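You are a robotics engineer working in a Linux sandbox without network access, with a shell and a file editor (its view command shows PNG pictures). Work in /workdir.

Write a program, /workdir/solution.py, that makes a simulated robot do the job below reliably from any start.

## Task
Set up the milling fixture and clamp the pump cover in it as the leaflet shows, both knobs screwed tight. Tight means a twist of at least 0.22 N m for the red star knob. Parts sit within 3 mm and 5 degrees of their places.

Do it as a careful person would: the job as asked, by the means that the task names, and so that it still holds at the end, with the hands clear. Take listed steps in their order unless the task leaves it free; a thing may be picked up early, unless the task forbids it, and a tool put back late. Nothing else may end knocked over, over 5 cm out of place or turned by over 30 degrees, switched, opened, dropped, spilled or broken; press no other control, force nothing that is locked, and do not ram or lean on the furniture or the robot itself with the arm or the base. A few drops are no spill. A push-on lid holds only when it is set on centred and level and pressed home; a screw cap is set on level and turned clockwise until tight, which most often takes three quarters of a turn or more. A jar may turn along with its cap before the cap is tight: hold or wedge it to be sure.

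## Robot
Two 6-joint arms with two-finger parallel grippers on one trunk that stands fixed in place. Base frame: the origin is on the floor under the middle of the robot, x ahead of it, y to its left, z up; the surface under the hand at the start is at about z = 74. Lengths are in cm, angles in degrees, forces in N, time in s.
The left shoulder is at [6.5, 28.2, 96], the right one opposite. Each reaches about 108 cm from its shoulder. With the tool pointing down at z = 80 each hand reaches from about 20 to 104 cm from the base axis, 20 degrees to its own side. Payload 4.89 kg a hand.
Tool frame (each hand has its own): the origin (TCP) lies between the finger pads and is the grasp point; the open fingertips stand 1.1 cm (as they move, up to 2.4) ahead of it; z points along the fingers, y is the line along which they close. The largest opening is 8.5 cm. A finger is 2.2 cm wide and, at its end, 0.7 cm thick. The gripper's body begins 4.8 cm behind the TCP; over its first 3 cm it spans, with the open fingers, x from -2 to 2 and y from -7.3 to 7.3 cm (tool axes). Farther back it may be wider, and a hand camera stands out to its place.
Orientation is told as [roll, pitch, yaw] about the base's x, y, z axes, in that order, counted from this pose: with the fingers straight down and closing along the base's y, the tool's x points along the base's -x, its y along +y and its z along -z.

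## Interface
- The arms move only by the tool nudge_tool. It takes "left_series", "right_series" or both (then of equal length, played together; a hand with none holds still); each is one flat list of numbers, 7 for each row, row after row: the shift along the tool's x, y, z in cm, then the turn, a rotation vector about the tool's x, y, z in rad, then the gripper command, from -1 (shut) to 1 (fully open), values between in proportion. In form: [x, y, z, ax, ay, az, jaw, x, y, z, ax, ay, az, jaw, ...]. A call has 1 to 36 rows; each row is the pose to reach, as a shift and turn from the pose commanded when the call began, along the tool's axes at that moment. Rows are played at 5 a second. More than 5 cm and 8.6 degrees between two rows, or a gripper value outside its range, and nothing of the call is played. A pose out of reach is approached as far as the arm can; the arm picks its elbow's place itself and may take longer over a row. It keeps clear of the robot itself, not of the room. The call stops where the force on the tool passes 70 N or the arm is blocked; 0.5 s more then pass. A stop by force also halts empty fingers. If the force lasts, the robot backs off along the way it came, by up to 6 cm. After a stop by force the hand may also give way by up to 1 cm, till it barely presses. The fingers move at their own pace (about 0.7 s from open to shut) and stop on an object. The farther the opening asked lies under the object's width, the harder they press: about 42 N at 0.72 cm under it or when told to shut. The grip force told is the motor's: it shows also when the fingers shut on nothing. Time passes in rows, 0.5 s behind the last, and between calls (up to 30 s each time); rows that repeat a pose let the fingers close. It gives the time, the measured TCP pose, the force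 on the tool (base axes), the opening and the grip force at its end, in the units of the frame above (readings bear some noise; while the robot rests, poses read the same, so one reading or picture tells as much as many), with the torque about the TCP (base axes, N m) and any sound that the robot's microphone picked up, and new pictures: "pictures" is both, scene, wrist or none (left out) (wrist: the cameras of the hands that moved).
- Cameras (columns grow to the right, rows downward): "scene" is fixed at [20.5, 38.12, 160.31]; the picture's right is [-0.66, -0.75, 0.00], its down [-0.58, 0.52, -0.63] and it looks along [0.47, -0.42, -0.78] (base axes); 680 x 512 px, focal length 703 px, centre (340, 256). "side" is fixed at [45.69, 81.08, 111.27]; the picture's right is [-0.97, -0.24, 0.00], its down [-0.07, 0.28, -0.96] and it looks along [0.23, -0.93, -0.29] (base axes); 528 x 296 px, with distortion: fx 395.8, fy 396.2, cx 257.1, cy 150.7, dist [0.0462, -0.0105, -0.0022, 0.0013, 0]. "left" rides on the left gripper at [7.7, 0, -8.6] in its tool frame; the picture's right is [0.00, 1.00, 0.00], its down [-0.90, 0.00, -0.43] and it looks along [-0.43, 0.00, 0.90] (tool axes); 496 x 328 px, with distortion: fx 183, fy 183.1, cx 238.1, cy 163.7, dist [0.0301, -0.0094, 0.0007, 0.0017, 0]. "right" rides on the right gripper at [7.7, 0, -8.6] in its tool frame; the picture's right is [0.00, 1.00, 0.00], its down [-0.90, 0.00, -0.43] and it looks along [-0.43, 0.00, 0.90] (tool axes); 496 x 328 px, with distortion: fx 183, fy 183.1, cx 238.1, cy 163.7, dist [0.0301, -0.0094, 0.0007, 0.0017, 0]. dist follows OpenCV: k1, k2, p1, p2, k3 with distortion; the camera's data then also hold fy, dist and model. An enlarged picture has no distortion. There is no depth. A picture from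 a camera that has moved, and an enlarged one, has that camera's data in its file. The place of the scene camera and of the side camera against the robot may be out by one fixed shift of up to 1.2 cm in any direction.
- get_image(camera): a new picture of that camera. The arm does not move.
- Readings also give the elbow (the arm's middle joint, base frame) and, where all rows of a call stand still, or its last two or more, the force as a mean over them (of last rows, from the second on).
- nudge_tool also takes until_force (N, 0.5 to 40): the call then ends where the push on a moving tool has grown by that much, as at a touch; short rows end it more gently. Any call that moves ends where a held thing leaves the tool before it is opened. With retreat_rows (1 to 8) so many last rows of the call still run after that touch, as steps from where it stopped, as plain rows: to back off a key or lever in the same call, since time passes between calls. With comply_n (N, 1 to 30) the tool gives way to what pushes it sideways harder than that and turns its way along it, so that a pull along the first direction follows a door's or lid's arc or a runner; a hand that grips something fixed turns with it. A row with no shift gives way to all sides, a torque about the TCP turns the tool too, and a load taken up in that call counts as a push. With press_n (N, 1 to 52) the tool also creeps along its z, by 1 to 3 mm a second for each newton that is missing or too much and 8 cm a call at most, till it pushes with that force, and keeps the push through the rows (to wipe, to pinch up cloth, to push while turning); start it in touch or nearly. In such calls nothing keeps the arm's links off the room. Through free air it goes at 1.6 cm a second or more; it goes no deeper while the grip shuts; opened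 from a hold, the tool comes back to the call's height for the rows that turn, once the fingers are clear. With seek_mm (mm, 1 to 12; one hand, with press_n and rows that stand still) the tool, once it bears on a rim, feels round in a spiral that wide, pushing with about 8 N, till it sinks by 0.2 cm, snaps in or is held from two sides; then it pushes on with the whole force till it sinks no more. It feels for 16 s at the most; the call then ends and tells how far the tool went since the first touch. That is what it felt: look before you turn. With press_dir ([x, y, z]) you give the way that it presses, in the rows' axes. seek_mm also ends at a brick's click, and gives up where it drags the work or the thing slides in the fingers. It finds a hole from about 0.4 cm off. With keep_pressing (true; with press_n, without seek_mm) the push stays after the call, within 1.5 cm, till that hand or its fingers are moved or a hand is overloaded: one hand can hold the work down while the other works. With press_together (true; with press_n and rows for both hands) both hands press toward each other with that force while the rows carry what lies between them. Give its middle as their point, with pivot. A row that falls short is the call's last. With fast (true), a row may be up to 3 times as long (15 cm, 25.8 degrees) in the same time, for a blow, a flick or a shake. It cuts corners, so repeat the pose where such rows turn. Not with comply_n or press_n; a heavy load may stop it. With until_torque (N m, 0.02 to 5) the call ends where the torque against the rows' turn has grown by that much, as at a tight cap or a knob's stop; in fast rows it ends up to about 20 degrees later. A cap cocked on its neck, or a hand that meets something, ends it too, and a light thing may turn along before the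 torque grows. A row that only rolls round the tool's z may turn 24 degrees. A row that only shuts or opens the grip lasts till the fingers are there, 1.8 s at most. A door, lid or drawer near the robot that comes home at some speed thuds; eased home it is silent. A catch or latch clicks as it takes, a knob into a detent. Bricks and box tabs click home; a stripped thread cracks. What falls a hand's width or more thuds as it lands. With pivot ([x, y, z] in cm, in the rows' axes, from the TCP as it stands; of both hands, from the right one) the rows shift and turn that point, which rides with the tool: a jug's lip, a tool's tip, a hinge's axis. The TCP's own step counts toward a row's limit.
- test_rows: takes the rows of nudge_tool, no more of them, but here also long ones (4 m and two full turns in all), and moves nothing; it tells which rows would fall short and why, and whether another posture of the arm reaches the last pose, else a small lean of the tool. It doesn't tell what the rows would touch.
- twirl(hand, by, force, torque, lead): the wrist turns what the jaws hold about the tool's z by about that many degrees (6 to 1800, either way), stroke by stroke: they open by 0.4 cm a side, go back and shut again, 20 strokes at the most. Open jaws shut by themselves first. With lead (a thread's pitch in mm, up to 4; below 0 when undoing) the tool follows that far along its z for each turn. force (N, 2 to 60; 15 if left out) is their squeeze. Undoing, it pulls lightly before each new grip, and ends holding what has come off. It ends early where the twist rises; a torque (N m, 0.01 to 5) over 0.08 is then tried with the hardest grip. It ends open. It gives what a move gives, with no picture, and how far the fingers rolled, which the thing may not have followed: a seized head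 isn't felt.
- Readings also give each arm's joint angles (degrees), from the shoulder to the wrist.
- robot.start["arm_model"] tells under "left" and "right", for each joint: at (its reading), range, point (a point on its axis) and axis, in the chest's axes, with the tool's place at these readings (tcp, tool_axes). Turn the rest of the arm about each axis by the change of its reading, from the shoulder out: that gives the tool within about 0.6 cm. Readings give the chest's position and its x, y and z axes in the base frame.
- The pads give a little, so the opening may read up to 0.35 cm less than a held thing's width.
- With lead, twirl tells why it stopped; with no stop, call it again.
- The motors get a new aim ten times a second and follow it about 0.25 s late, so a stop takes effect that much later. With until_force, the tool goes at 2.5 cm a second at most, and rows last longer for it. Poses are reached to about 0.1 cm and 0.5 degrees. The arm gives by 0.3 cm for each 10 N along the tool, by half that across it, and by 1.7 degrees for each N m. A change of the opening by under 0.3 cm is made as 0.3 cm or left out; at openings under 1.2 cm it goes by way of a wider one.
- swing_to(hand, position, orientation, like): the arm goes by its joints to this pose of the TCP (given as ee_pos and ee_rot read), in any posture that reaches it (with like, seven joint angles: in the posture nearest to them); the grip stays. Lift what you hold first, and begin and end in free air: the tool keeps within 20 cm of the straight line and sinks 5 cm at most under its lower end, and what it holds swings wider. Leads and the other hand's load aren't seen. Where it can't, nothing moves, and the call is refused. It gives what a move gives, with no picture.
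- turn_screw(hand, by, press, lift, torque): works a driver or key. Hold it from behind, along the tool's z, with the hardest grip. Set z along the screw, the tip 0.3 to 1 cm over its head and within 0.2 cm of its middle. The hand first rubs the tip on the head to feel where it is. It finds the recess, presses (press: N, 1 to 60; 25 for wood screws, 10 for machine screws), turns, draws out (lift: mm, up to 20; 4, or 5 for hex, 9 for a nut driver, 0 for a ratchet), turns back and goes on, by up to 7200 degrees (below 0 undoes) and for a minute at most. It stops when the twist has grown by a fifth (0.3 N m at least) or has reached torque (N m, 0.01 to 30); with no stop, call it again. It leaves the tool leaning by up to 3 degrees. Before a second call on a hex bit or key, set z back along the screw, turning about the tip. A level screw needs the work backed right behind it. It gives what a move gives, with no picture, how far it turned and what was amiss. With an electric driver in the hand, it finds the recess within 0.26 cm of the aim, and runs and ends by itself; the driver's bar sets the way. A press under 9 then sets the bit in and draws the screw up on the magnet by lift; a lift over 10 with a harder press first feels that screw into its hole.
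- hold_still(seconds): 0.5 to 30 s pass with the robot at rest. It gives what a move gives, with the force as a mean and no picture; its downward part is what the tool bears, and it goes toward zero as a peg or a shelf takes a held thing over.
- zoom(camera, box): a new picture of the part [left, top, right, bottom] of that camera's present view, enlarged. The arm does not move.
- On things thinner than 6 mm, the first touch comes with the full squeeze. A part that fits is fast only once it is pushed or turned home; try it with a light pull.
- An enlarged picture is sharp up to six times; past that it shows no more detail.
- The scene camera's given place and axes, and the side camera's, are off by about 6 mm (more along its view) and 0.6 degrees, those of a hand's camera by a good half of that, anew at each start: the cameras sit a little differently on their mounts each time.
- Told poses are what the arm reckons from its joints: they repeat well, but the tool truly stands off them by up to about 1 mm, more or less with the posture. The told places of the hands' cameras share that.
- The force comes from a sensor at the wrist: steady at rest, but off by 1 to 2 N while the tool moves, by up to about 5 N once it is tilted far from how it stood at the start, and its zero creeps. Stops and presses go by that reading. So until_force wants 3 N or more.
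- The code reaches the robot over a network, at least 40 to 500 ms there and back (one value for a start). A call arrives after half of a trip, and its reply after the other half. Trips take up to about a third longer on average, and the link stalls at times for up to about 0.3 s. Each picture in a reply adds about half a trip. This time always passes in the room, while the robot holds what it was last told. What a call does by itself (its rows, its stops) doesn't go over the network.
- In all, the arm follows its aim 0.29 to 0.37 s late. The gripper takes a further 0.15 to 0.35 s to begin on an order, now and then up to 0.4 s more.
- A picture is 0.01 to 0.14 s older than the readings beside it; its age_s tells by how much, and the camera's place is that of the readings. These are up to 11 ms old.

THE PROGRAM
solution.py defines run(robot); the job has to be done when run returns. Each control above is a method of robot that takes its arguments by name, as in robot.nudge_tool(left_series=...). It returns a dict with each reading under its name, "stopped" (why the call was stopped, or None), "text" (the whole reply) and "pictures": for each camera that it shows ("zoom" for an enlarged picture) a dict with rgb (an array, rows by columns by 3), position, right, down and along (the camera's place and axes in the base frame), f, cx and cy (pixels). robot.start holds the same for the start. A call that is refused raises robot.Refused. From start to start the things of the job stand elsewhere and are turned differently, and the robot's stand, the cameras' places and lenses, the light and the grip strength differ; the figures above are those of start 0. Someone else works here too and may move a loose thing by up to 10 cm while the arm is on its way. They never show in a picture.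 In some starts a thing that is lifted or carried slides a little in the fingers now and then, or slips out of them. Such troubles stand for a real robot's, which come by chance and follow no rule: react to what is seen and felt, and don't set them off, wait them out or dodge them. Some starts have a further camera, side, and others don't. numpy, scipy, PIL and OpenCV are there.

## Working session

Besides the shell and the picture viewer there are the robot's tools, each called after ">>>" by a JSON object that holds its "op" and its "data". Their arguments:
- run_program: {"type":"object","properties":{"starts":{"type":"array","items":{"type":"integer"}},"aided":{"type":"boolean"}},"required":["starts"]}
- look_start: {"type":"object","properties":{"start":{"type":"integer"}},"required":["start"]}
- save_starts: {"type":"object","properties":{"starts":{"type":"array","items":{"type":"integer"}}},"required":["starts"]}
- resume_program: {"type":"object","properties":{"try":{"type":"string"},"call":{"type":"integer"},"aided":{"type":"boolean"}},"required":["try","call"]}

Start 0 reads:
t: 0.0
left_ee_pos: [66.9, 30.79, 107.9]
left_ee_rot: [0.0, 0.0, 0.0]
left_wrist_force: [0.0, 0.0, 0.0]
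left_ft_torque: [0.0, 0.0, 0.0]
left_gripper_width: 8.51
left_finger_force: 0.1
left_joint angles: [-2.1, 15.8, 0.0, 81.3, 97.1, 90.0, -2.0]
left_elbow: [17.6, 41.69, 136.91]
right_ee_pos: [54.83, -11.55, 104.85]
right_ee_rot: [0.0, 0.0, 0.0]
right_wrist_force: [0.0, 0.0, 0.0]
right_ft_torque: [0.0, 0.0, 0.0]
right_gripper_width: 8.51
right_finger_force: 0.1
right_joint angles: [18.5, 10.5, 0.0, 92.3, 102.9, 90.0, 18.5]
right_elbow: [13.1, -38.91, 137.78]
chest position: [-0.01, -0.0, 95.99]
chest axes: [[1.0, 0.0, 0.0], [0.0, 1.0, 0.0], [0.0, 0.0, 1.0]]
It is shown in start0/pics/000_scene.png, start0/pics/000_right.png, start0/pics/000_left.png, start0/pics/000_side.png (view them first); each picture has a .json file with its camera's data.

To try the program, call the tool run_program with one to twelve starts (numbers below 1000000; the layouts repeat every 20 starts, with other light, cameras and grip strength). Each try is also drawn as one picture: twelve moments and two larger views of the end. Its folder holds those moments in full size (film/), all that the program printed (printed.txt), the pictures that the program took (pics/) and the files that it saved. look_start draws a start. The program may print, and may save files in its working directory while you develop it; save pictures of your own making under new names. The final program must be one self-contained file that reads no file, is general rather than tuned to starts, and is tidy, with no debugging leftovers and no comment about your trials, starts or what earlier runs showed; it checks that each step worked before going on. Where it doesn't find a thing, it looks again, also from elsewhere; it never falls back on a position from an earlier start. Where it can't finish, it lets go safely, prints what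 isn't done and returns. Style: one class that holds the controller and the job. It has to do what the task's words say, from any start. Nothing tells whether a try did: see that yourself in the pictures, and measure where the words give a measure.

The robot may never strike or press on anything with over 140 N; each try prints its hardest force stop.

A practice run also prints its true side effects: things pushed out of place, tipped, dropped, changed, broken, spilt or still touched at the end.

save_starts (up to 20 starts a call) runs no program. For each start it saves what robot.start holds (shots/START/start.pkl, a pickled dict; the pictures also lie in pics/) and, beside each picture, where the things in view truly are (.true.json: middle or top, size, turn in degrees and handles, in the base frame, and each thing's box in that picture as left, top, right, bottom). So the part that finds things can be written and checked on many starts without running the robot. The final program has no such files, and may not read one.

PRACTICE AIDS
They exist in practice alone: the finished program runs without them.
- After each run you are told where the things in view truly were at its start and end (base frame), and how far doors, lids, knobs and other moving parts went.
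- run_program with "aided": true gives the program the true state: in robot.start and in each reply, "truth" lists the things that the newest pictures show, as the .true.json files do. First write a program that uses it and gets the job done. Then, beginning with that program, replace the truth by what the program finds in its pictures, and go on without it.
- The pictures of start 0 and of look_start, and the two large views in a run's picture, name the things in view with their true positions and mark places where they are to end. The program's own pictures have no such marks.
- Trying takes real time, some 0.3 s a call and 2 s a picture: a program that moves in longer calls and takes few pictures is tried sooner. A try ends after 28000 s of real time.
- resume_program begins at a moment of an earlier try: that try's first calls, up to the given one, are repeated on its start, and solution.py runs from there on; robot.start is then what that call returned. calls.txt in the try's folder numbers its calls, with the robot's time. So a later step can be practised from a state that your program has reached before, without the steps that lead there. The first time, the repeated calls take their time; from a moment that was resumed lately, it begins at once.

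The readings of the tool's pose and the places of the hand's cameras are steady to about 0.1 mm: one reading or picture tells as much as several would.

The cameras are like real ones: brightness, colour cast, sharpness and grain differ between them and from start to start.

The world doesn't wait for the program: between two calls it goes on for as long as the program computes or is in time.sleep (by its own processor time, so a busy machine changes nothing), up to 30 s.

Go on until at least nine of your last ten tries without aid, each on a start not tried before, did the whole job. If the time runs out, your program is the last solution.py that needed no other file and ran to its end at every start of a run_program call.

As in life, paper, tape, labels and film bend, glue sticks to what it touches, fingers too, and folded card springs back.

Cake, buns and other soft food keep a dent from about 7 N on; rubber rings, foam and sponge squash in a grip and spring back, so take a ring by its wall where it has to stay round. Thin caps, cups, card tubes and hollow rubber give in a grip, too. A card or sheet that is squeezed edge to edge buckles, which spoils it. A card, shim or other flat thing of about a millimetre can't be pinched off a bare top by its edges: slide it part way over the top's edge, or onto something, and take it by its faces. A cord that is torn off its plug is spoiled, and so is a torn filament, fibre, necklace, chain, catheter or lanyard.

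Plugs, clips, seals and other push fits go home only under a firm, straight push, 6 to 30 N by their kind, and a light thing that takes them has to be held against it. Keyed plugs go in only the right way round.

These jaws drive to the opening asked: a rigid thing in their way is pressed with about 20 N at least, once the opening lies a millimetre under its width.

```bash
cd /workdir; ls -laR . | head -50; cat start0/pics/*.json; nproc; free -g
```

```text
.:
total 16
drwxr-xr-x  4 agent agent 4096 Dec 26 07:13 .
drwxr-xr-x 22 root  root  4096 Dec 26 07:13 ..
drwxr-xr-x  2 agent agent 4096 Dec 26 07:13 pics
drwxr-xr-x  3 agent agent 4096 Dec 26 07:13 start0

./pics:
total 8
drwxr-xr-x 2 agent agent 4096 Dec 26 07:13 .
drwxr-xr-x 4 agent agent 4096 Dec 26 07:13 ..

./start0:
total 12
drwxr-xr-x 3 agent agent 4096 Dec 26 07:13 .
drwxr-xr-x 4 agent agent 4096 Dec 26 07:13 ..
drwxr-xr-x 2 agent agent 4096 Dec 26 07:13 pics

./start0/pics:
total 1256
drwxr-xr-x 2 agent agent   4096 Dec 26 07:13 .
drwxr-xr-x 3 agent agent   4096 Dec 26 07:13 ..
-rw-r--r-- 1 agent agent    271 Jan  1  1970 000_left.json
-rw-r--r-- 1 agent agent 242728 Jan  1  1970 000_left.png
-rw-r--r-- 1 agent agent    272 Jan  1  1970 000_right.json
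-rw-r--r-- 1 agent agent 213060 Jan  1  1970 000_right.png
-rw-r--r-- 1 agent agent    196 Jan  1  1970 000_scene.json
-rw-r--r-- 1 agent agent 514612 Jan  1  1970 000_scene.png
-rw-r--r-- 1 agent agent    276 Jan  1  1970 000_side.json
-rw-r--r-- 1 agent agent 282295 Jan  1  1970 000_side.png
{"position": [59.27, 30.86, 116.5], "right": [-0.0001, 1.0, 0.0008], "down": [0.9026, -0.0003, 0.4305], "along": [0.4305, 0.0008, -0.9026], "f": 183.0, "cx": 238.1, "cy": 163.7, "fy": 183.1, "dist": [0.0301, -0.0094, 0.0007, 0.0017, 0], "model": "radial", "age_s": 0.046}{"position": [47.22, -11.63, 113.59], "right": [0.0005, 1.0, 0.0014], "down": [0.9031, -0.0011, 0.4297], "along": [0.4297, 0.0011, -0.9031], "f": 183.0, "cx": 238.1, "cy": 163.7, "fy": 183.1, "dist": [0.0301, -0.0094, 0.0007, 0.0017, 0], "model": "radial", "age_s": 0.035}{"position": [20.5, 38.12, 160.31], "right": [-0.6624, -0.7491, 0.0], "down": [-0.5826, 0.5152, -0.6286], "along": [0.4709, -0.4164, -0.7777], "f": 703.4, "cx": 340.0, "cy": 256.0, "age_s": 0.041}{"position": [45.69, 81.08, 111.27], "right": [-0.9709, -0.2397, 0.0], "down": [-0.0689, 0.2789, -0.9578], "along": [0.2296, -0.9299, -0.2873], "f": 395.8, "cx": 257.1, "cy": 150.7, "fy": 396.2, "dist": [0.0462, -0.0105, -0.0022, 0.0013, 0], "model": "radial", "age_s": 0.055}2
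               total        used        free      shared  buff/cache   available
Mem:               3           0           3           0           0           3
Swap:              0           0           0
```

View /workdir/start0/pics/000_scene.png

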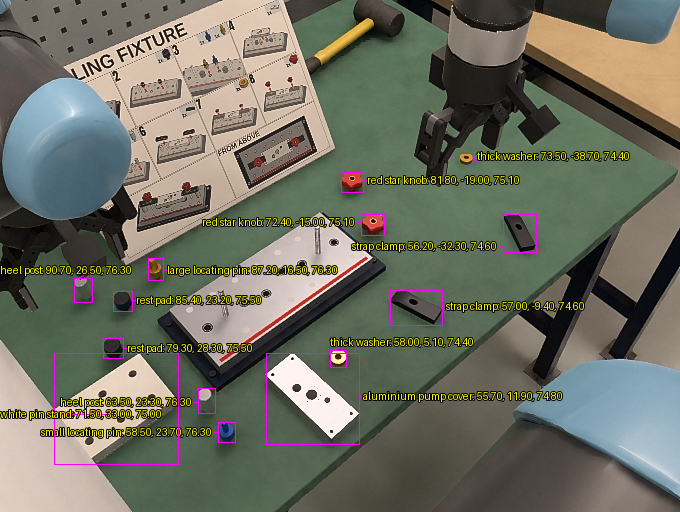

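View /workdir/start0/pics/000_right.png

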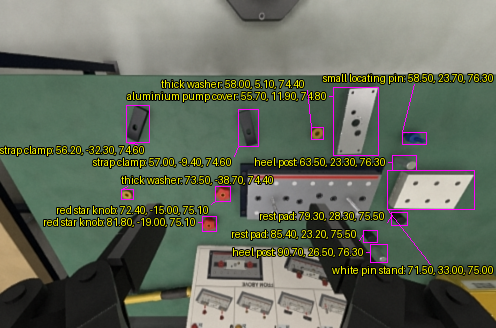

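View /workdir/start0/pics/000_left.png

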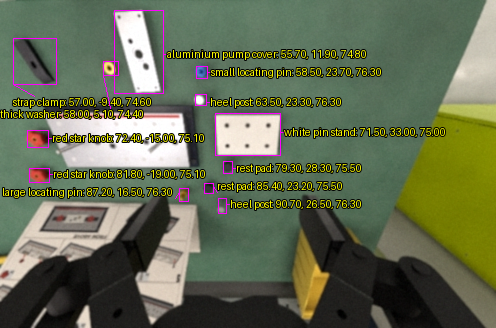

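View /workdir/start0/pics/000_side.png

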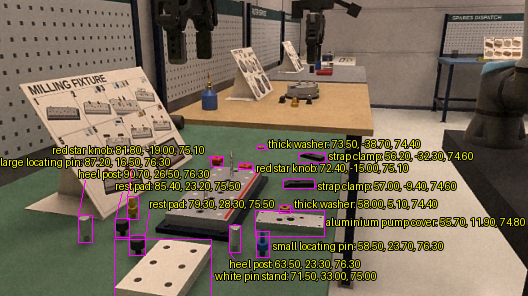

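>>> {"op": "save_starts", "data": {"starts": [0,1,2,3,4,5,6,7,8,9,10,11,12,13,14,15,16,17,18,19]}}

```text
shots/0: start.pkl, pics/000_scene.true.json, pics/000_right.true.json, pics/000_left.true.json, pics/000_side.true.json
shots/1: start.pkl, pics/000_scene.true.json, pics/000_right.true.json, pics/000_left.true.json, pics/000_side.true.json
shots/2: start.pkl, pics/000_scene.true.json, pics/000_right.true.json, pics/000_left.true.json, pics/000_side.true.json
shots/3: start.pkl, pics/000_scene.true.json, pics/000_right.true.json, pics/000_left.true.json, pics/000_side.true.json
shots/4: start.pkl, pics/000_scene.true.json, pics/000_right.true.json, pics/000_left.true.json, pics/000_side.true.json
shots/5: start.pkl, pics/000_scene.true.json, pics/000_right.true.json, pics/000_left.true.json, pics/000_side.true.json
shots/6: start.pkl, pics/000_scene.true.json, pics/000_right.true.json, pics/000_left.true.json, pics/000_side.true.json
shots/7: start.pkl, pics/000_scene.true.json, pics/000_right.true.json, pics/000_left.true.json, pics/000_side.true.json
shots/8: start.pkl, pics/000_scene.true.json, pics/000_right.true.json, pics/000_left.true.json, pics/000_side.true.json
shots/9: start.pkl, pics/000_scene.true.json, pics/000_right.true.json, pics/000_left.true.json, pics/000_side.true.json
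shots/10: start.pkl, pics/000_scene.true.json, pics/000_right.true.json, pics/000_left.true.json, pics/000_side.true.json
shots/11: start.pkl, pics/000_scene.true.json, pics/000_right.true.json, pics/000_left.true.json, pics/000_side.true.json
shots/12: start.pkl, pics/000_scene.true.json, pics/000_right.true.json, pics/000_left.true.json, pics/000_side.true.json
shots/13: start.pkl, pics/000_scene.true.json, pics/000_right.true.json, pics/000_left.true.json, pics/000_side.true.json
shots/14: start.pkl, pics/000_scene.true.json, pics/000_right.true.json, pics/000_left.true.json, pics/000_side.true.json
shots/15: start.pkl, pics/000_scene.true.json, pics/000_right.true.json, pics/000_left.true.json, pics/000_side.true.json
shots/16: start.pkl, pics/000_scene.true.json, pics/000_right.true.json, pics/000_left.true.json, pics/000_side.true.json
shots/17: start.pkl, pics/000_scene.true.json, pics/000_right.true.json, pics/000_left.true.json, pics/000_side.true.json
shots/18: start.pkl, pics/000_scene.true.json, pics/000_right.true.json, pics/000_left.true.json, pics/000_side.true.json
shots/19: start.pkl, pics/000_scene.true.json, pics/000_right.true.json, pics/000_left.true.json, pics/000_side.true.json
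```

```bash
cd /workdir; cat > solution.py <<'EOF'
import numpy as np
from PIL import Image
def run(robot):
    print({k:(v if k not in('pictures',) else list(v)) for k,v in robot.start.items()})
    for i,box in enumerate([[60,0,340,270],[100,20,220,130],[180,0,320,110],[100,110,230,250],[200,90,340,210],[150,200,400,400]]):
        r=robot.zoom(camera='scene',box=box)
        print(r['text'], {k:(v if k!='rgb' else v.shape) for k,v in r['pictures']['zoom'].items()})
EOF
```

```text
(no output)
```

>>> {"op": "run_program", "data": {"starts": [0], "aided": true}}

```text
start 0: the program ran to its end; ended at 1 s after 6 calls; force stops 0; side effects: none; picture: runs/002_start0/film.png
truly, at the start (base frame, cm): rest pad middle [85.4, 23.2, 75.5], turned -165.0 degrees; heel post middle [63.5, 23.3, 76.3], turned 59.0 degrees; rest pad middle [79.3, 28.3, 75.5], turned -32.0 degrees; heel post middle [90.7, 26.5, 76.3], turned -26.0 degrees; large locating pin middle [87.2, 16.5, 76.3], turned 163.0 degrees; small locating pin middle [58.5, 23.7, 76.3], turned -96.0 degrees; aluminium pump cover middle [55.7, 11.9, 74.8], turned -177.0 degrees; strap clamp middle [56.2, -32.3, 74.6], turned 151.0 degrees; thick washer middle [73.5, -38.7, 74.4], turned 5.0 degrees; strap clamp middle [57.0, -9.4, 74.6], turned -165.0 degrees; thick washer middle [58.0, 5.1, 74.4], turned 26.0 degrees; red star knob middle [81.8, -19.0, 75.1], turned 77.0 degrees; red star knob middle [72.4, -15.0, 75.1], turned -71.0 degrees; white pin stand middle [71.5, 33.0, 75.0], turned -90.0 degrees
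truly, at the end (base frame, cm): rest pad middle [85.4, 23.2, 75.5], turned -165.0 degrees; heel post middle [63.5, 23.3, 76.3], turned 59.0 degrees; rest pad middle [79.3, 28.3, 75.5], turned -32.0 degrees; heel post middle [90.7, 26.5, 76.3], turned -26.0 degrees; large locating pin middle [87.2, 16.5, 76.3], turned 163.0 degrees; small locating pin middle [58.5, 23.7, 76.3], turned -96.0 degrees; aluminium pump cover middle [55.7, 11.9, 74.8], turned -177.0 degrees; strap clamp middle [56.2, -32.3, 74.6], turned 151.0 degrees; thick washer middle [73.5, -38.7, 74.4], turned 5.0 degrees; strap clamp middle [57.0, -9.4, 74.6], turned -165.0 degrees; thick washer middle [58.0, 5.1, 74.4], turned 26.0 degrees; red star knob middle [81.8, -19.0, 75.1], turned 77.0 degrees; red star knob middle [72.4, -15.0, 75.1], turned -71.0 degrees; white pin stand middle [71.5, 33.0, 75.0], turned -90.0 degrees
10.53, 0.0, 92.35, 102.87, 89.99, 18.47], 'range': [[-170.0, 170.0], [-95.0, 112.0], [0.0, 0.0], [2.0, 164.0], [-66.0, 273.0], [-170.0, 170.0], [-175.0, 175.0]], 'point': [[6.0, -42.0, 0.0], [1.63, -28.91, 0.0], [1.63, -28.91, 0.0], [13.15, -38.87, 41.78], [49.39, -26.77, 33.05], [45.37, -14.72, 33.05], [54.85, -11.55, 23.05]], 'axis': [[0.0, 0.0, 1.0], [-0.3168, 0.9485, 0.0], [0.0, 0.0, 0.0], [-0.3168, 0.9485, 0.0], [0.3168, -0.9485, 0.0], [-0.9485, -0.3168, 0.0001], [-0.0002, 0.0002, -1.0]], 'slides': [False, False, False, False, False, False, False], 'tcp': [54.85, -11.55, 8.84], 'tool_axes': [[-1.0, -0.0001, 0.0002], [-0.0001, 1.0, 0.0002], [-0.0002, 0.0002, -1.0]]}}}
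1.90 times; it has an f, cx and cy of its own {'position': array([ 20.5 ,  38.12, 160.31]), 'right': array([-0.6624, -0.7491,  0.    ]), 'down': array([-0.5826,  0.5152, -0.6286]), 'along': array([ 0.4709, -0.4164, -0.7777]), 'f': 1333.8, 'cx': 605.5, 'cy': 485.5, 'age_s': 0.028, 'rgb': (512, 680, 3)}
4.65 times; it has an f, cx and cy of its own {'position': array([ 20.5 ,  38.12, 160.31]), 'right': array([-0.6624, -0.7491,  0.    ]), 'down': array([-0.5826,  0.5152, -0.6286]), 'along': array([ 0.4709, -0.4164, -0.7777]), 'f': 3273.8, 'cx': 1177.8, 'cy': 1098.5, 'age_s': 0.055, 'rgb': (512, 680, 3)}
4.65 times; it has an f, cx and cy of its own {'position': array([ 20.5 ,  38.12, 160.31]), 'right': array([-0.6624, -0.7491,  0.    ]), 'down': array([-0.5826,  0.5152, -0.6286]), 'along': array([ 0.4709, -0.4164, -0.7777]), 'f': 3273.8, 'cx': 758.9, 'cy': 1191.6, 'age_s': 0.045, 'rgb': (512, 680, 3)}
3.66 times; it has an f, cx and cy of its own {'position': array([ 20.5 ,  38.12, 160.31]), 'right': array([-0.6624, -0.7491,  0.    ]), 'down': array([-0.5826,  0.5152, -0.6286]), 'along': array([ 0.4709, -0.4164, -0.7777]), 'f': 2572.3, 'cx': 980.0, 'cy': 533.9, 'age_s': 0.049, 'rgb': (512, 680, 3)}
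4.27 times; it has an f, cx and cy of its own {'position': array([ 20.5 ,  38.12, 160.31]), 'right': array([-0.6624, -0.7491,  0.    ]), 'down': array([-0.5826,  0.5152, -0.6286]), 'along': array([ 0.4709, -0.4164, -0.7777]), 'f': 3001.0, 'cx': 638.7, 'cy': 708.3, 'age_s': 0.05, 'rgb': (512, 680, 3)}
2.56 times; it has an f, cx and cy of its own {'position': array([ 20.5 ,  38.12, 160.31]), 'right': array([-0.6624, -0.7491,  0.    ]), 'down': array([-0.5826,  0.5152, -0.6286]), 'along': array([ 0.4709, -0.4164, -0.7777]), 'f': 1800.6, 'cx': 506.4, 'cy': 143.4, 'age_s': 0.04, 'rgb': (512, 680, 3)}
```

```bash
cd /workdir; ls -R runs | head -50; cat runs/002_start0/printed.txt | head -c 6000; echo; cat shots/0/pics/000_scene.true.json; cat runs/002_start0/calls.txt
```

```text
runs:
002_start0

runs/002_start0:
calls.txt
film
film.png
pics
printed.txt
solution.py

runs/002_start0/film:
00_0s.png
01_0s.png
02_0s.png
03_0s.png
04_0s.png
05_0s.png
06_1s.png
07_1s.png
08_1s.png
09_1s.png
10_1s.png
11_1s.png

runs/002_start0/pics:
000_left.json
000_left.png
000_right.json
000_right.png
000_scene.json
000_scene.png
000_side.json
000_side.png
001_zoom.json
001_zoom.png
002_zoom.json
002_zoom.png
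003_zoom.json
003_zoom.png
004_zoom.json
004_zoom.png
005_zoom.json
005_zoom.png
006_zoom.json
006_zoom.png
{'stopped': None, 'text': 't: 0.0\nleft_ee_pos: [66.9, 30.79, 107.9]\nleft_ee_rot: [0.0, 0.0, 0.0]\nleft_wrist_force: [0.0, 0.0, 0.0]\nleft_ft_torque: [0.0, 0.0, 0.0]\nleft_gripper_width: 8.51\nleft_finger_force: 0.1\nleft_joint angles: [-2.1, 15.8, 0.0, 81.3, 97.1, 90.0, -2.0]\nleft_elbow: [17.6, 41.69, 136.91]\nright_ee_pos: [54.83, -11.55, 104.85]\nright_ee_rot: [0.0, 0.0, 0.0]\nright_wrist_force: [0.0, 0.0, 0.0]\nright_ft_torque: [0.0, 0.0, 0.0]\nright_gripper_width: 8.51\nright_finger_force: 0.1\nright_joint angles: [18.5, 10.5, 0.0, 92.3, 102.9, 90.0, 18.5]\nright_elbow: [13.1, -38.91, 137.78]\nchest position: [-0.01, -0.0, 95.99]\nchest axes: [[1.0, 0.0, 0.0], [0.0, 1.0, 0.0], [0.0, 0.0, 1.0]]', 't': 0.0, 'left_ee_pos': [66.9, 30.79, 107.9], 'left_ee_rot': [0.0, 0.0, 0.0], 'left_wrist_force': [0.0, 0.0, 0.0], 'left_ft_torque': [0.0, 0.0, 0.0], 'left_gripper_width': 8.51, 'left_finger_force': 0.1, 'left_joint angles': [-2.1, 15.8, 0.0, 81.3, 97.1, 90.0, -2.0], 'left_elbow': [17.6, 41.69, 136.91], 'right_ee_pos': [54.83, -11.55, 104.85], 'right_ee_rot': [0.0, 0.0, 0.0], 'right_wrist_force': [0.0, 0.0, 0.0], 'right_ft_torque': [0.0, 0.0, 0.0], 'right_gripper_width': 8.51, 'right_finger_force': 0.1, 'right_joint angles': [18.5, 10.5, 0.0, 92.3, 102.9, 90.0, 18.5], 'right_elbow': [13.1, -38.91, 137.78], 'chest position': [-0.01, -0.0, 95.99], 'chest axes': [[1.0, 0.0, 0.0], [0.0, 1.0, 0.0], [0.0, 0.0, 1.0]], 'truth': [{'name': 'rest pad', 'centre': [85.4, 23.2, 75.5], 'size': [2.4, 2.4, 3.0], 'yaw': -165.0, 'tilt': 0, 'foot_top_z': [74.0, 77.0]}, {'name': 'heel post', 'centre': [63.5, 23.3, 76.3], 'size': [1.8, 1.8, 4.6], 'yaw': 59.0, 'tilt': 0, 'foot_top_z': [74.0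, 78.6]}, {'name': 'rest pad', 'centre': [79.3, 28.3, 75.5], 'size': [2.4, 2.4, 3.0], 'yaw': -32.0, 'tilt': 0, 'foot_top_z': [74.0, 77.0]}, {'name': 'heel post', 'centre': [90.7, 26.5, 76.3], 'size': [1.8, 1.8, 4.6], 'yaw': -26.0, 'tilt': 0, 'foot_top_z': [74.0, 78.6]}, {'name': 'large locating pin', 'centre': [87.2, 16.5, 76.3], 'size': [2.0, 2.0, 4.6], 'yaw': 163.0, 'tilt': 0, 'foot_top_z': [74.0, 78.6]}, {'name': 'small locating pin', 'centre': [58.5, 23.7, 76.3], 'size': [2.0, 2.0, 4.6], 'yaw': -96.0, 'tilt': 0, 'foot_top_z': [74.0, 78.6]}, {'name': 'aluminium pump cover', 'centre': [55.7, 11.9, 74.8], 'size': [13.0, 5.0, 1.6], 'yaw': -177.0, 'tilt': 0, 'foot_top_z': [74.0, 75.6]}, {'name': 'strap clamp', 'centre': [56.2, -32.3, 74.6], 'size': [7.5, 2.4, 1.2], 'yaw': 151.0, 'tilt': 0, 'foot_top_z': [74.0, 75.2]}, {'name': 'thick washer', 'centre': [73.5, -38.7, 74.4], 'size': [2.3, 2.3, 0.8], 'yaw': 5.0, 'tilt': 0, 'foot_top_z': [74.0, 74.8]}, {'name': 'strap clamp', 'centre': [57.0, -9.4, 74.6], 'size': [7.5, 2.4, 1.2], 'yaw': -165.0, 'tilt': 0, 'foot_top_z': [74.0, 75.2]}, {'name': 'thick washer', 'centre': [58.0, 5.1, 74.4], 'size': [2.3, 2.3, 0.8], 'yaw': 26.0, 'tilt': 0, 'foot_top_z': [74.0, 74.8]}, {'name': 'red star knob', 'centre': [81.8, -19.0, 75.1], 'size': [3.5, 3.3, 2.3], 'yaw': 77.0, 'tilt': 0, 'foot_top_z': [74.0, 76.3]}, {'name': 'red star knob', 'centre': [72.4, -15.0, 75.1], 'size': [3.5, 3.3, 2.3], 'yaw': -71.0, 'tilt': 0, 'foot_top_z': [74.0, 76.3]}, {'name': 'white pin stand', 'centre': [71.5, 33.0, 75.0], 'size': [14.0, 9.2, 2.1], 'yaw': -90.0, 'tilt': 0, 'foot_top_z': [74.0, 76.1]}], 'pictures': ['scene', 'right', 'left', 'side'], 'arm_model': {'left': {'at': [-2.07, 15.75, 0.0, 81.31, 97.12, 89.99, -2.03], 'range': [[-170.0, 170.0], [-95.0, 112.0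], [0.0, 0.0], [2.0, 164.0], [-66.0, 273.0], [-170.0, 170.0], [-175.0, 175.0]], 'point': [[6.0, 42.0, 0.0], [6.5, 28.21, 0.0], [6.5, 28.21, 0.0], [17.56, 41.72, 40.9], [56.43, 43.12, 36.08], [56.89, 30.43, 36.08], [66.9, 30.79, 26.09]], 'axis': [[0.0, 0.0, -1.0], [-0.0362, 0.9993, 0.0], [0.0, 0.0, 0.0], [-0.0362, 0.9993, 0.0], [0.0362, -0.9993, 0.0], [0.9993, 0.0362, 0.0008], [-0.0009, 0.0002, 1.0]], 'slides': [False, False, False, False, False, False, False], 'tcp': [66.91, 30.79, 11.88], 'tool_axes': [[-1.0, -0.0008, -0.0009], [-0.0008, 1.0, -0.0002], [0.0009, -0.0002, -1.0]]}, 'right': {'at': [18.47, 10.53, 0.0, 92.35, 102.87, 89.99, 18.47], 'range': [[-170.0, 170.0], [-95.0, 112.0], [0.0, 0.0], [2.0, 164.0], [-66.0, 273.0], [-170.0, 170.0], [-175.0, 175.0]], 'point': [[6.0, -42.0, 0.0], [1.63, -28.91, 0.0], [1.63, -28.91, 0.0], [13.15, -38.87, 41.78], [49.39, -26.77, 33.05], [45.37, -14.72, 33.05], [54.85, -11.55, 23.05]], 'axis': [[0.0, 0.0, 1.0], [-0.3168, 0.9485, 0.0], [0.0, 0.0, 0.0], [-0.3168, 0.9485, 0.0], [0.3168, -0.9485, 0.0], [-0.9485, -0.3168, 0.0001], [-0.0002, 0.0002, -1.0]], 'slides': [False, False, False, False, False, False, False], 'tcp': [54.85, -11.55, 8.84], 'tool_axes': [[-1.0, -0.0001, 0.0002], [-0.0001, 1.0, 0.0002], [-0.0002, 0.0002, -1.0]]}}}
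1.90 times; it has an f, cx and cy of its own {'position': array([ 20.5 ,  38.12, 160.31]), 'right': array([-0.6624, -0.7491,  0.    ]), 'down': array([-0.5826,  0.5152, -0.6286]), 'along': array([ 0.4709, -0.4164, -0.7777]), 'f': 1333.8, 'cx': 605.5, 'cy': 485.5, 'age_s': 0.028, 'rgb': (512, 680, 3)}
4.65 times; it has an f, cx and cy of its own {'position': array([ 20.5 ,  38.12, 160.31]), 'right': array([-0.6624, -0.7491,  0.    ]), 'down': array([-0.5826,  0.5152, -0.6286]), 'along': array([ 0.4709, -0.4164, -0.7777]), 'f': 3273.8, 'cx': 1177.8, 'cy': 1098.5, 'age_s': 0.055, 'rgb': (512, 680, 3)}
4.65 times; it has an f, cx and cy of its own {'position': array([ 20.5 ,  38.12, 160.31]), 'right': array([-0.6624, -0.7491,  0.    ]), 'down': array([-0.5826,  0.5152, -0.6286]), 'along': array([ 0.4709, -0.4164, -0.7777]), 'f': 3273.8, 'cx': 758.9, 'cy': 1191.6, 'age_s': 0.045, 'rgb': (512, 680, 3)}
3.66 times; it has an f, cx and cy of its own {'position': array([ 20.5 ,  38.12, 160.31]), 'right': array([-0.6624, -0.7491,  0.    ]), 'down': array([-0.5826,  0.5152, -0.6286]), 'along': array([ 0.4709, -0.4164, -0.7777]), 'f': 2572.3, 'cx': 980.0, 'cy': 533.9, 'age_s': 0.049, 'rgb': (512, 680
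{"time_s": 0.0, "things": [{"name": "rest pad", "centre": [85.4, 23.2, 75.5], "size": [2.4, 2.4, 3.0], "yaw": -165.0, "tilt": 0, "foot_top_z": [74.0, 77.0], "box": [113, 291, 132, 311]}, {"name": "heel post", "centre": [63.5, 23.3, 76.3], "size": [1.8, 1.8, 4.6], "yaw": 59.0, "tilt": 0, "foot_top_z": [74.0, 78.6], "box": [198, 388, 215, 413]}, {"name": "rest pad", "centre": [79.3, 28.3, 75.5], "size": [2.4, 2.4, 3.0], "yaw": -32.0, "tilt": 0, "foot_top_z": [74.0, 77.0], "box": [103, 338, 123, 358]}, {"name": "heel post", "centre": [90.7, 26.5, 76.3], "size": [1.8, 1.8, 4.6], "yaw": -26.0, "tilt": 0, "foot_top_z": [74.0, 78.6], "box": [74, 278, 92, 302]}, {"name": "large locating pin", "centre": [87.2, 16.5, 76.3], "size": [2.0, 2.0, 4.6], "yaw": 163.0, "tilt": 0, "foot_top_z": [74.0, 78.6], "box": [148, 258, 163, 280]}, {"name": "small locating pin", "centre": [58.5, 23.7, 76.3], "size": [2.0, 2.0, 4.6], "yaw": -96.0, "tilt": 0, "foot_top_z": [74.0, 78.6], "box": [218, 422, 235, 442]}, {"name": "aluminium pump cover", "centre": [55.7, 11.9, 74.8], "size": [13.0, 5.0, 1.6], "yaw": -177.0, "tilt": 0, "foot_top_z": [74.0, 75.6], "box": [266, 353, 359, 444]}, {"name": "strap clamp", "centre": [56.2, -32.3, 74.6], "size": [7.5, 2.4, 1.2], "yaw": 151.0, "tilt": 0, "foot_top_z": [74.0, 75.2], "box": [503, 214, 536, 252]}, {"name": "thick washer", "centre": [73.5, -38.7, 74.4], "size": [2.3, 2.3, 0.8], "yaw": 5.0, "tilt": 0, "foot_top_z": [74.0, 74.8], "box": [459, 153, 473, 165]}, {"name": "strap clamp", "centre": [57.0, -9.4, 74.6], "size": [7.5, 2.4, 1.2], "yaw": -165.0, "tilt": 0, "foot_top_z": [74.0, 75.2], "box": [390, 290, 442, 325]}, {"name": "thick washer", "centre": [58.0, 5.1, 74.4], "size": [2.3, 2.3, 0.8], "yaw": 26.0, "tilt": 0, "foot_top_z": [74.0, 74.8], "box": [330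, 350, 346, 367]}, {"name": "red star knob", "centre": [81.8, -19.0, 75.1], "size": [3.5, 3.3, 2.3], "yaw": 77.0, "tilt": 0, "foot_top_z": [74.0, 76.3], "box": [341, 172, 363, 192]}, {"name": "red star knob", "centre": [72.4, -15.0, 75.1], "size": [3.5, 3.3, 2.3], "yaw": -71.0, "tilt": 0, "foot_top_z": [74.0, 76.3], "box": [361, 214, 384, 235]}, {"name": "white pin stand", "centre": [71.5, 33.0, 75.0], "size": [14.0, 9.2, 2.1], "yaw": -90.0, "tilt": 0, "foot_top_z": [74.0, 76.1], "box": [54, 353, 178, 464]}]}1 0.1 s zoom
2 0.3 s zoom
3 0.5 s zoom
4 0.6 s zoom
5 0.8 s zoom
6 1.0 s zoom
```

View /workdir/runs/002_start0/pics/001_zoom.png

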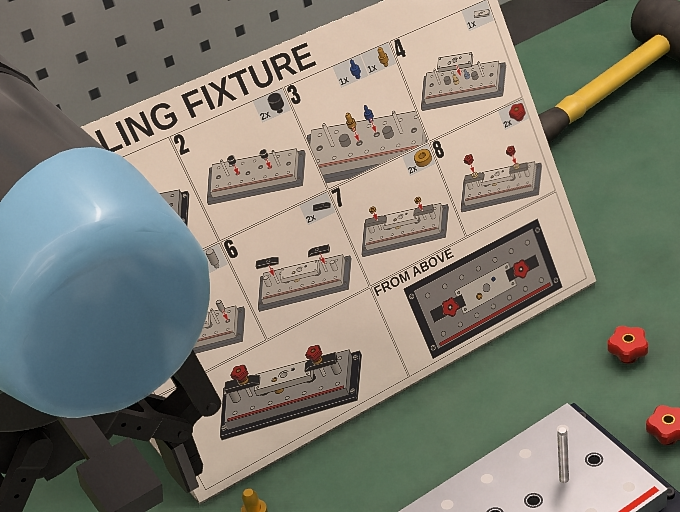

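View /workdir/runs/002_start0/pics/003_zoom.png

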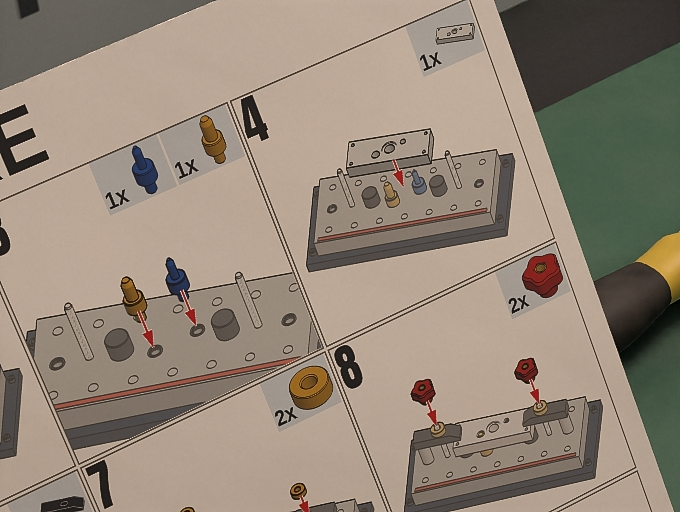

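View /workdir/runs/002_start0/pics/005_zoom.png

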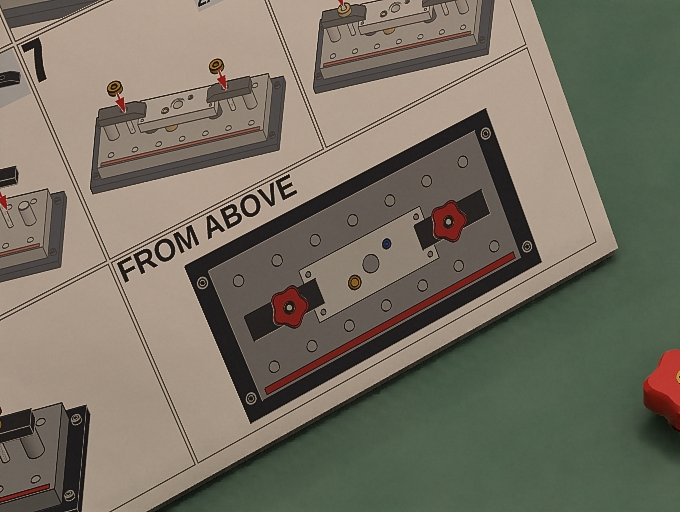

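View /workdir/runs/002_start0/pics/006_zoom.png

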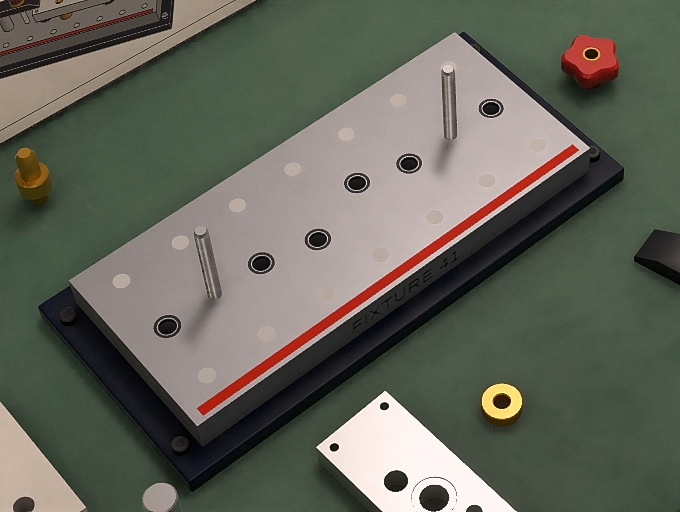

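View /workdir/runs/002_start0/film.png

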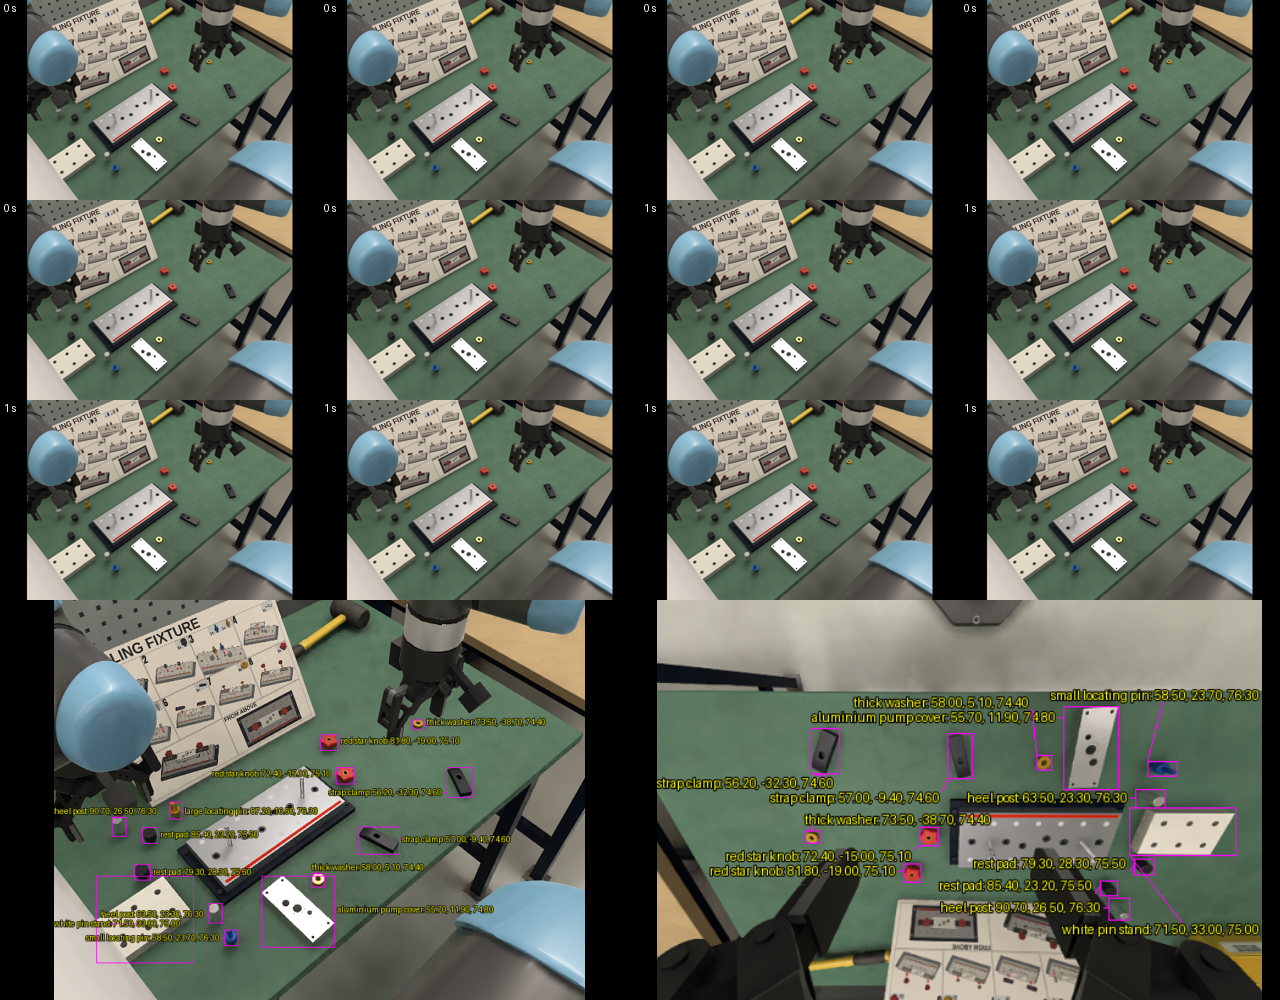

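```bash
cd /workdir; cat > /tmp/m.py <<'EOF'
import pickle, numpy as np, json
from PIL import Image, ImageDraw
for g in range(5):
    W=Image.new('RGB',(1360,1024))
    for i in range(4):
        s=g*4+i
        d=pickle.load(open(f'shots/{s}/start.pkl','rb'))
        im=Image.fromarray(d['pictures']['scene']['rgb'])
        ImageDraw.Draw(im).text((5,5),str(s),fill='yellow')
        W.paste(im,((i%2)*680,(i//2)*512))
        print(s,list(d['pictures']),d['left_ee_pos'],d['right_ee_pos'],d['chest position'],d['pictures']['scene']['position'],d['pictures']['scene']['f'],d['pictures']['left']['f'],d['pictures']['left']['rgb'].shape, d['left_ee_rot'])
    W.save(f'/tmp/g{g}.png')
EOF
python3 /tmp/m.py
```

```text
0 ['scene', 'right', 'left', 'side'] [66.9, 30.79, 107.9] [54.83, -11.55, 104.85] [-0.01, -0.0, 95.99] [ 20.5   38.12 160.31] 703.4 183.0 (328, 496, 3) [0.0, 0.0, 0.0]
1 ['scene', 'right', 'left', 'side'] [53.52, 16.74, 109.79] [60.24, -27.81, 104.0] [-0.01, 0.01, 96.0] [ 22.9   64.5  144.12] 647.6 183.0 (328, 496, 3) [0.0, 0.0, 0.0]
2 ['scene', 'right', 'left', 'side'] [50.22, 24.94, 111.16] [56.15, -22.04, 102.77] [0.0, 0.0, 96.0] [109.64  50.06 157.92] 509.9 183.0 (328, 496, 3) [0.0, 0.0, 0.0]
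3 ['scene', 'right', 'left', 'side'] [55.58, 7.13, 109.31] [56.94, -43.42, 105.9] [-0.0, -0.02, 96.01] [  7.39  69.33 144.43] 633.3 183.0 (328, 496, 3) [0.0, 0.0, 0.0]
4 ['scene', 'right', 'left', 'side'] [64.64, 28.39, 106.24] [66.84, -41.94, 108.57] [-0.01, -0.01, 96.0] [ 16.26 -73.13 146.08] 703.4 183.0 (328, 496, 3) [0.0, 0.1, -0.1]
5 ['scene', 'right', 'left', 'side'] [65.0, 35.92, 103.8] [55.08, -10.51, 104.42] [-0.01, -0.0, 96.02] [ 53.33 -75.75 142.43] 578.4 183.0 (328, 496, 3) [0.0, 0.0, 0.0]
6 ['scene', 'right', 'left', 'side'] [52.84, 18.77, 103.69] [58.35, -26.72, 109.81] [0.0, -0.01, 95.99] [106.29  55.99 145.22] 504.4 183.0 (328, 496, 3) [0.0, 0.0, 0.0]
7 ['scene', 'right', 'left', 'side'] [53.24, 17.69, 102.42] [55.05, -38.72, 109.68] [0.02, -0.02, 96.0] [106.22 -20.23 167.61] 575.2 183.0 (328, 496, 3) [0.0, 0.0, 0.2]
8 ['scene', 'right', 'left', 'side'] [59.65, 18.68, 102.46] [68.09, -41.22, 105.2] [-0.01, 0.01, 95.96] [ 44.94  82.24 142.67] 657.0 183.0 (328, 496, 3) [0.0, 0.0, 0.0]
9 ['scene', 'right', 'left', 'side'] [53.73, 16.0, 108.03] [55.16, -30.21, 108.44] [-0.02, 0.01, 96.02] [ 14.42  68.61 146.5 ] 690.8 183.0 (328, 496, 3) [0.0, 0.0, 0.0]
10 ['scene', 'right', 'left', 'side'] [55.55, 7.3, 108.41] [52.04, -38.38, 109.21] [-0.01, -0.0, 96.0] [108.15  16.3  165.6 ] 550.7 183.0 (328, 496, 3) [0.0, 0.0, 0.1]
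11 ['scene', 'right', 'left', 'side'] [55.54, 25.26, 105.85] [54.68, -12.57, 109.01] [0.01, -0.01, 96.0] [  7.39 -92.18 160.9 ] 703.4 183.0 (328, 496, 3) [0.0, 0.0, 0.1]
12 ['scene', 'right', 'left', 'side'] [62.54, 20.2, 103.78] [64.09, -36.01, 104.65] [-0.01, 0.0, 95.99] [106.65  20.1  165.1 ] 599.3 183.0 (328, 496, 3) [0.0, 0.0, 0.0]
13 ['scene', 'right', 'left', 'side'] [59.63, 33.53, 111.84] [51.46, -22.27, 111.93] [0.0, -0.01, 96.02] [ 11.84 -31.34 156.84] 529.3 183.0 (328, 496, 3) [0.0, 0.0, 0.0]
14 ['scene', 'right', 'left', 'side'] [49.83, 25.63, 112.38] [54.6, -12.71, 109.93] [-0.01, -0.01, 96.0] [  4.5  112.46 153.92] 703.4 183.0 (328, 496, 3) [0.0, 0.0, 0.0]
15 ['scene', 'right', 'left', 'side'] [55.4, 8.08, 102.04] [57.76, -43.87, 105.27] [-0.02, 0.01, 96.0] [  4.8  -75.02 141.35] 615.2 183.0 (328, 496, 3) [0.0, 0.0, -0.1]
16 ['scene', 'right', 'left', 'side'] [55.18, 9.84, 103.92] [50.1, -32.8, 109.63] [0.01, 0.01, 95.98] [ 56.31 -75.98 155.94] 582.1 183.0 (328, 496, 3) [0.0, 0.0, 0.0]
17 ['scene', 'right', 'left', 'side'] [63.77, 27.91, 107.55] [63.32, -28.98, 109.56] [-0.01, 0.0, 96.02] [ 99.73 -56.71 164.01] 498.8 183.0 (328, 496, 3) [-0.1, 0.1, 0.1]
18 ['scene', 'right', 'left', 'side'] [67.12, 22.88, 102.33] [53.42, -17.04, 112.68] [0.01, 0.01, 95.99] [101.39 -38.13 149.92] 589.6 183.0 (328, 496, 3) [0.0, 0.0, 0.0]
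19 ['scene', 'right', 'left', 'side'] [50.23, 24.86, 112.25] [62.72, -27.09, 112.41] [-0.01, 0.0, 96.0] [ 28.09 -66.56 149.95] 655.4 183.0 (328, 496, 3) [0.0, 0.0, 0.0]
```

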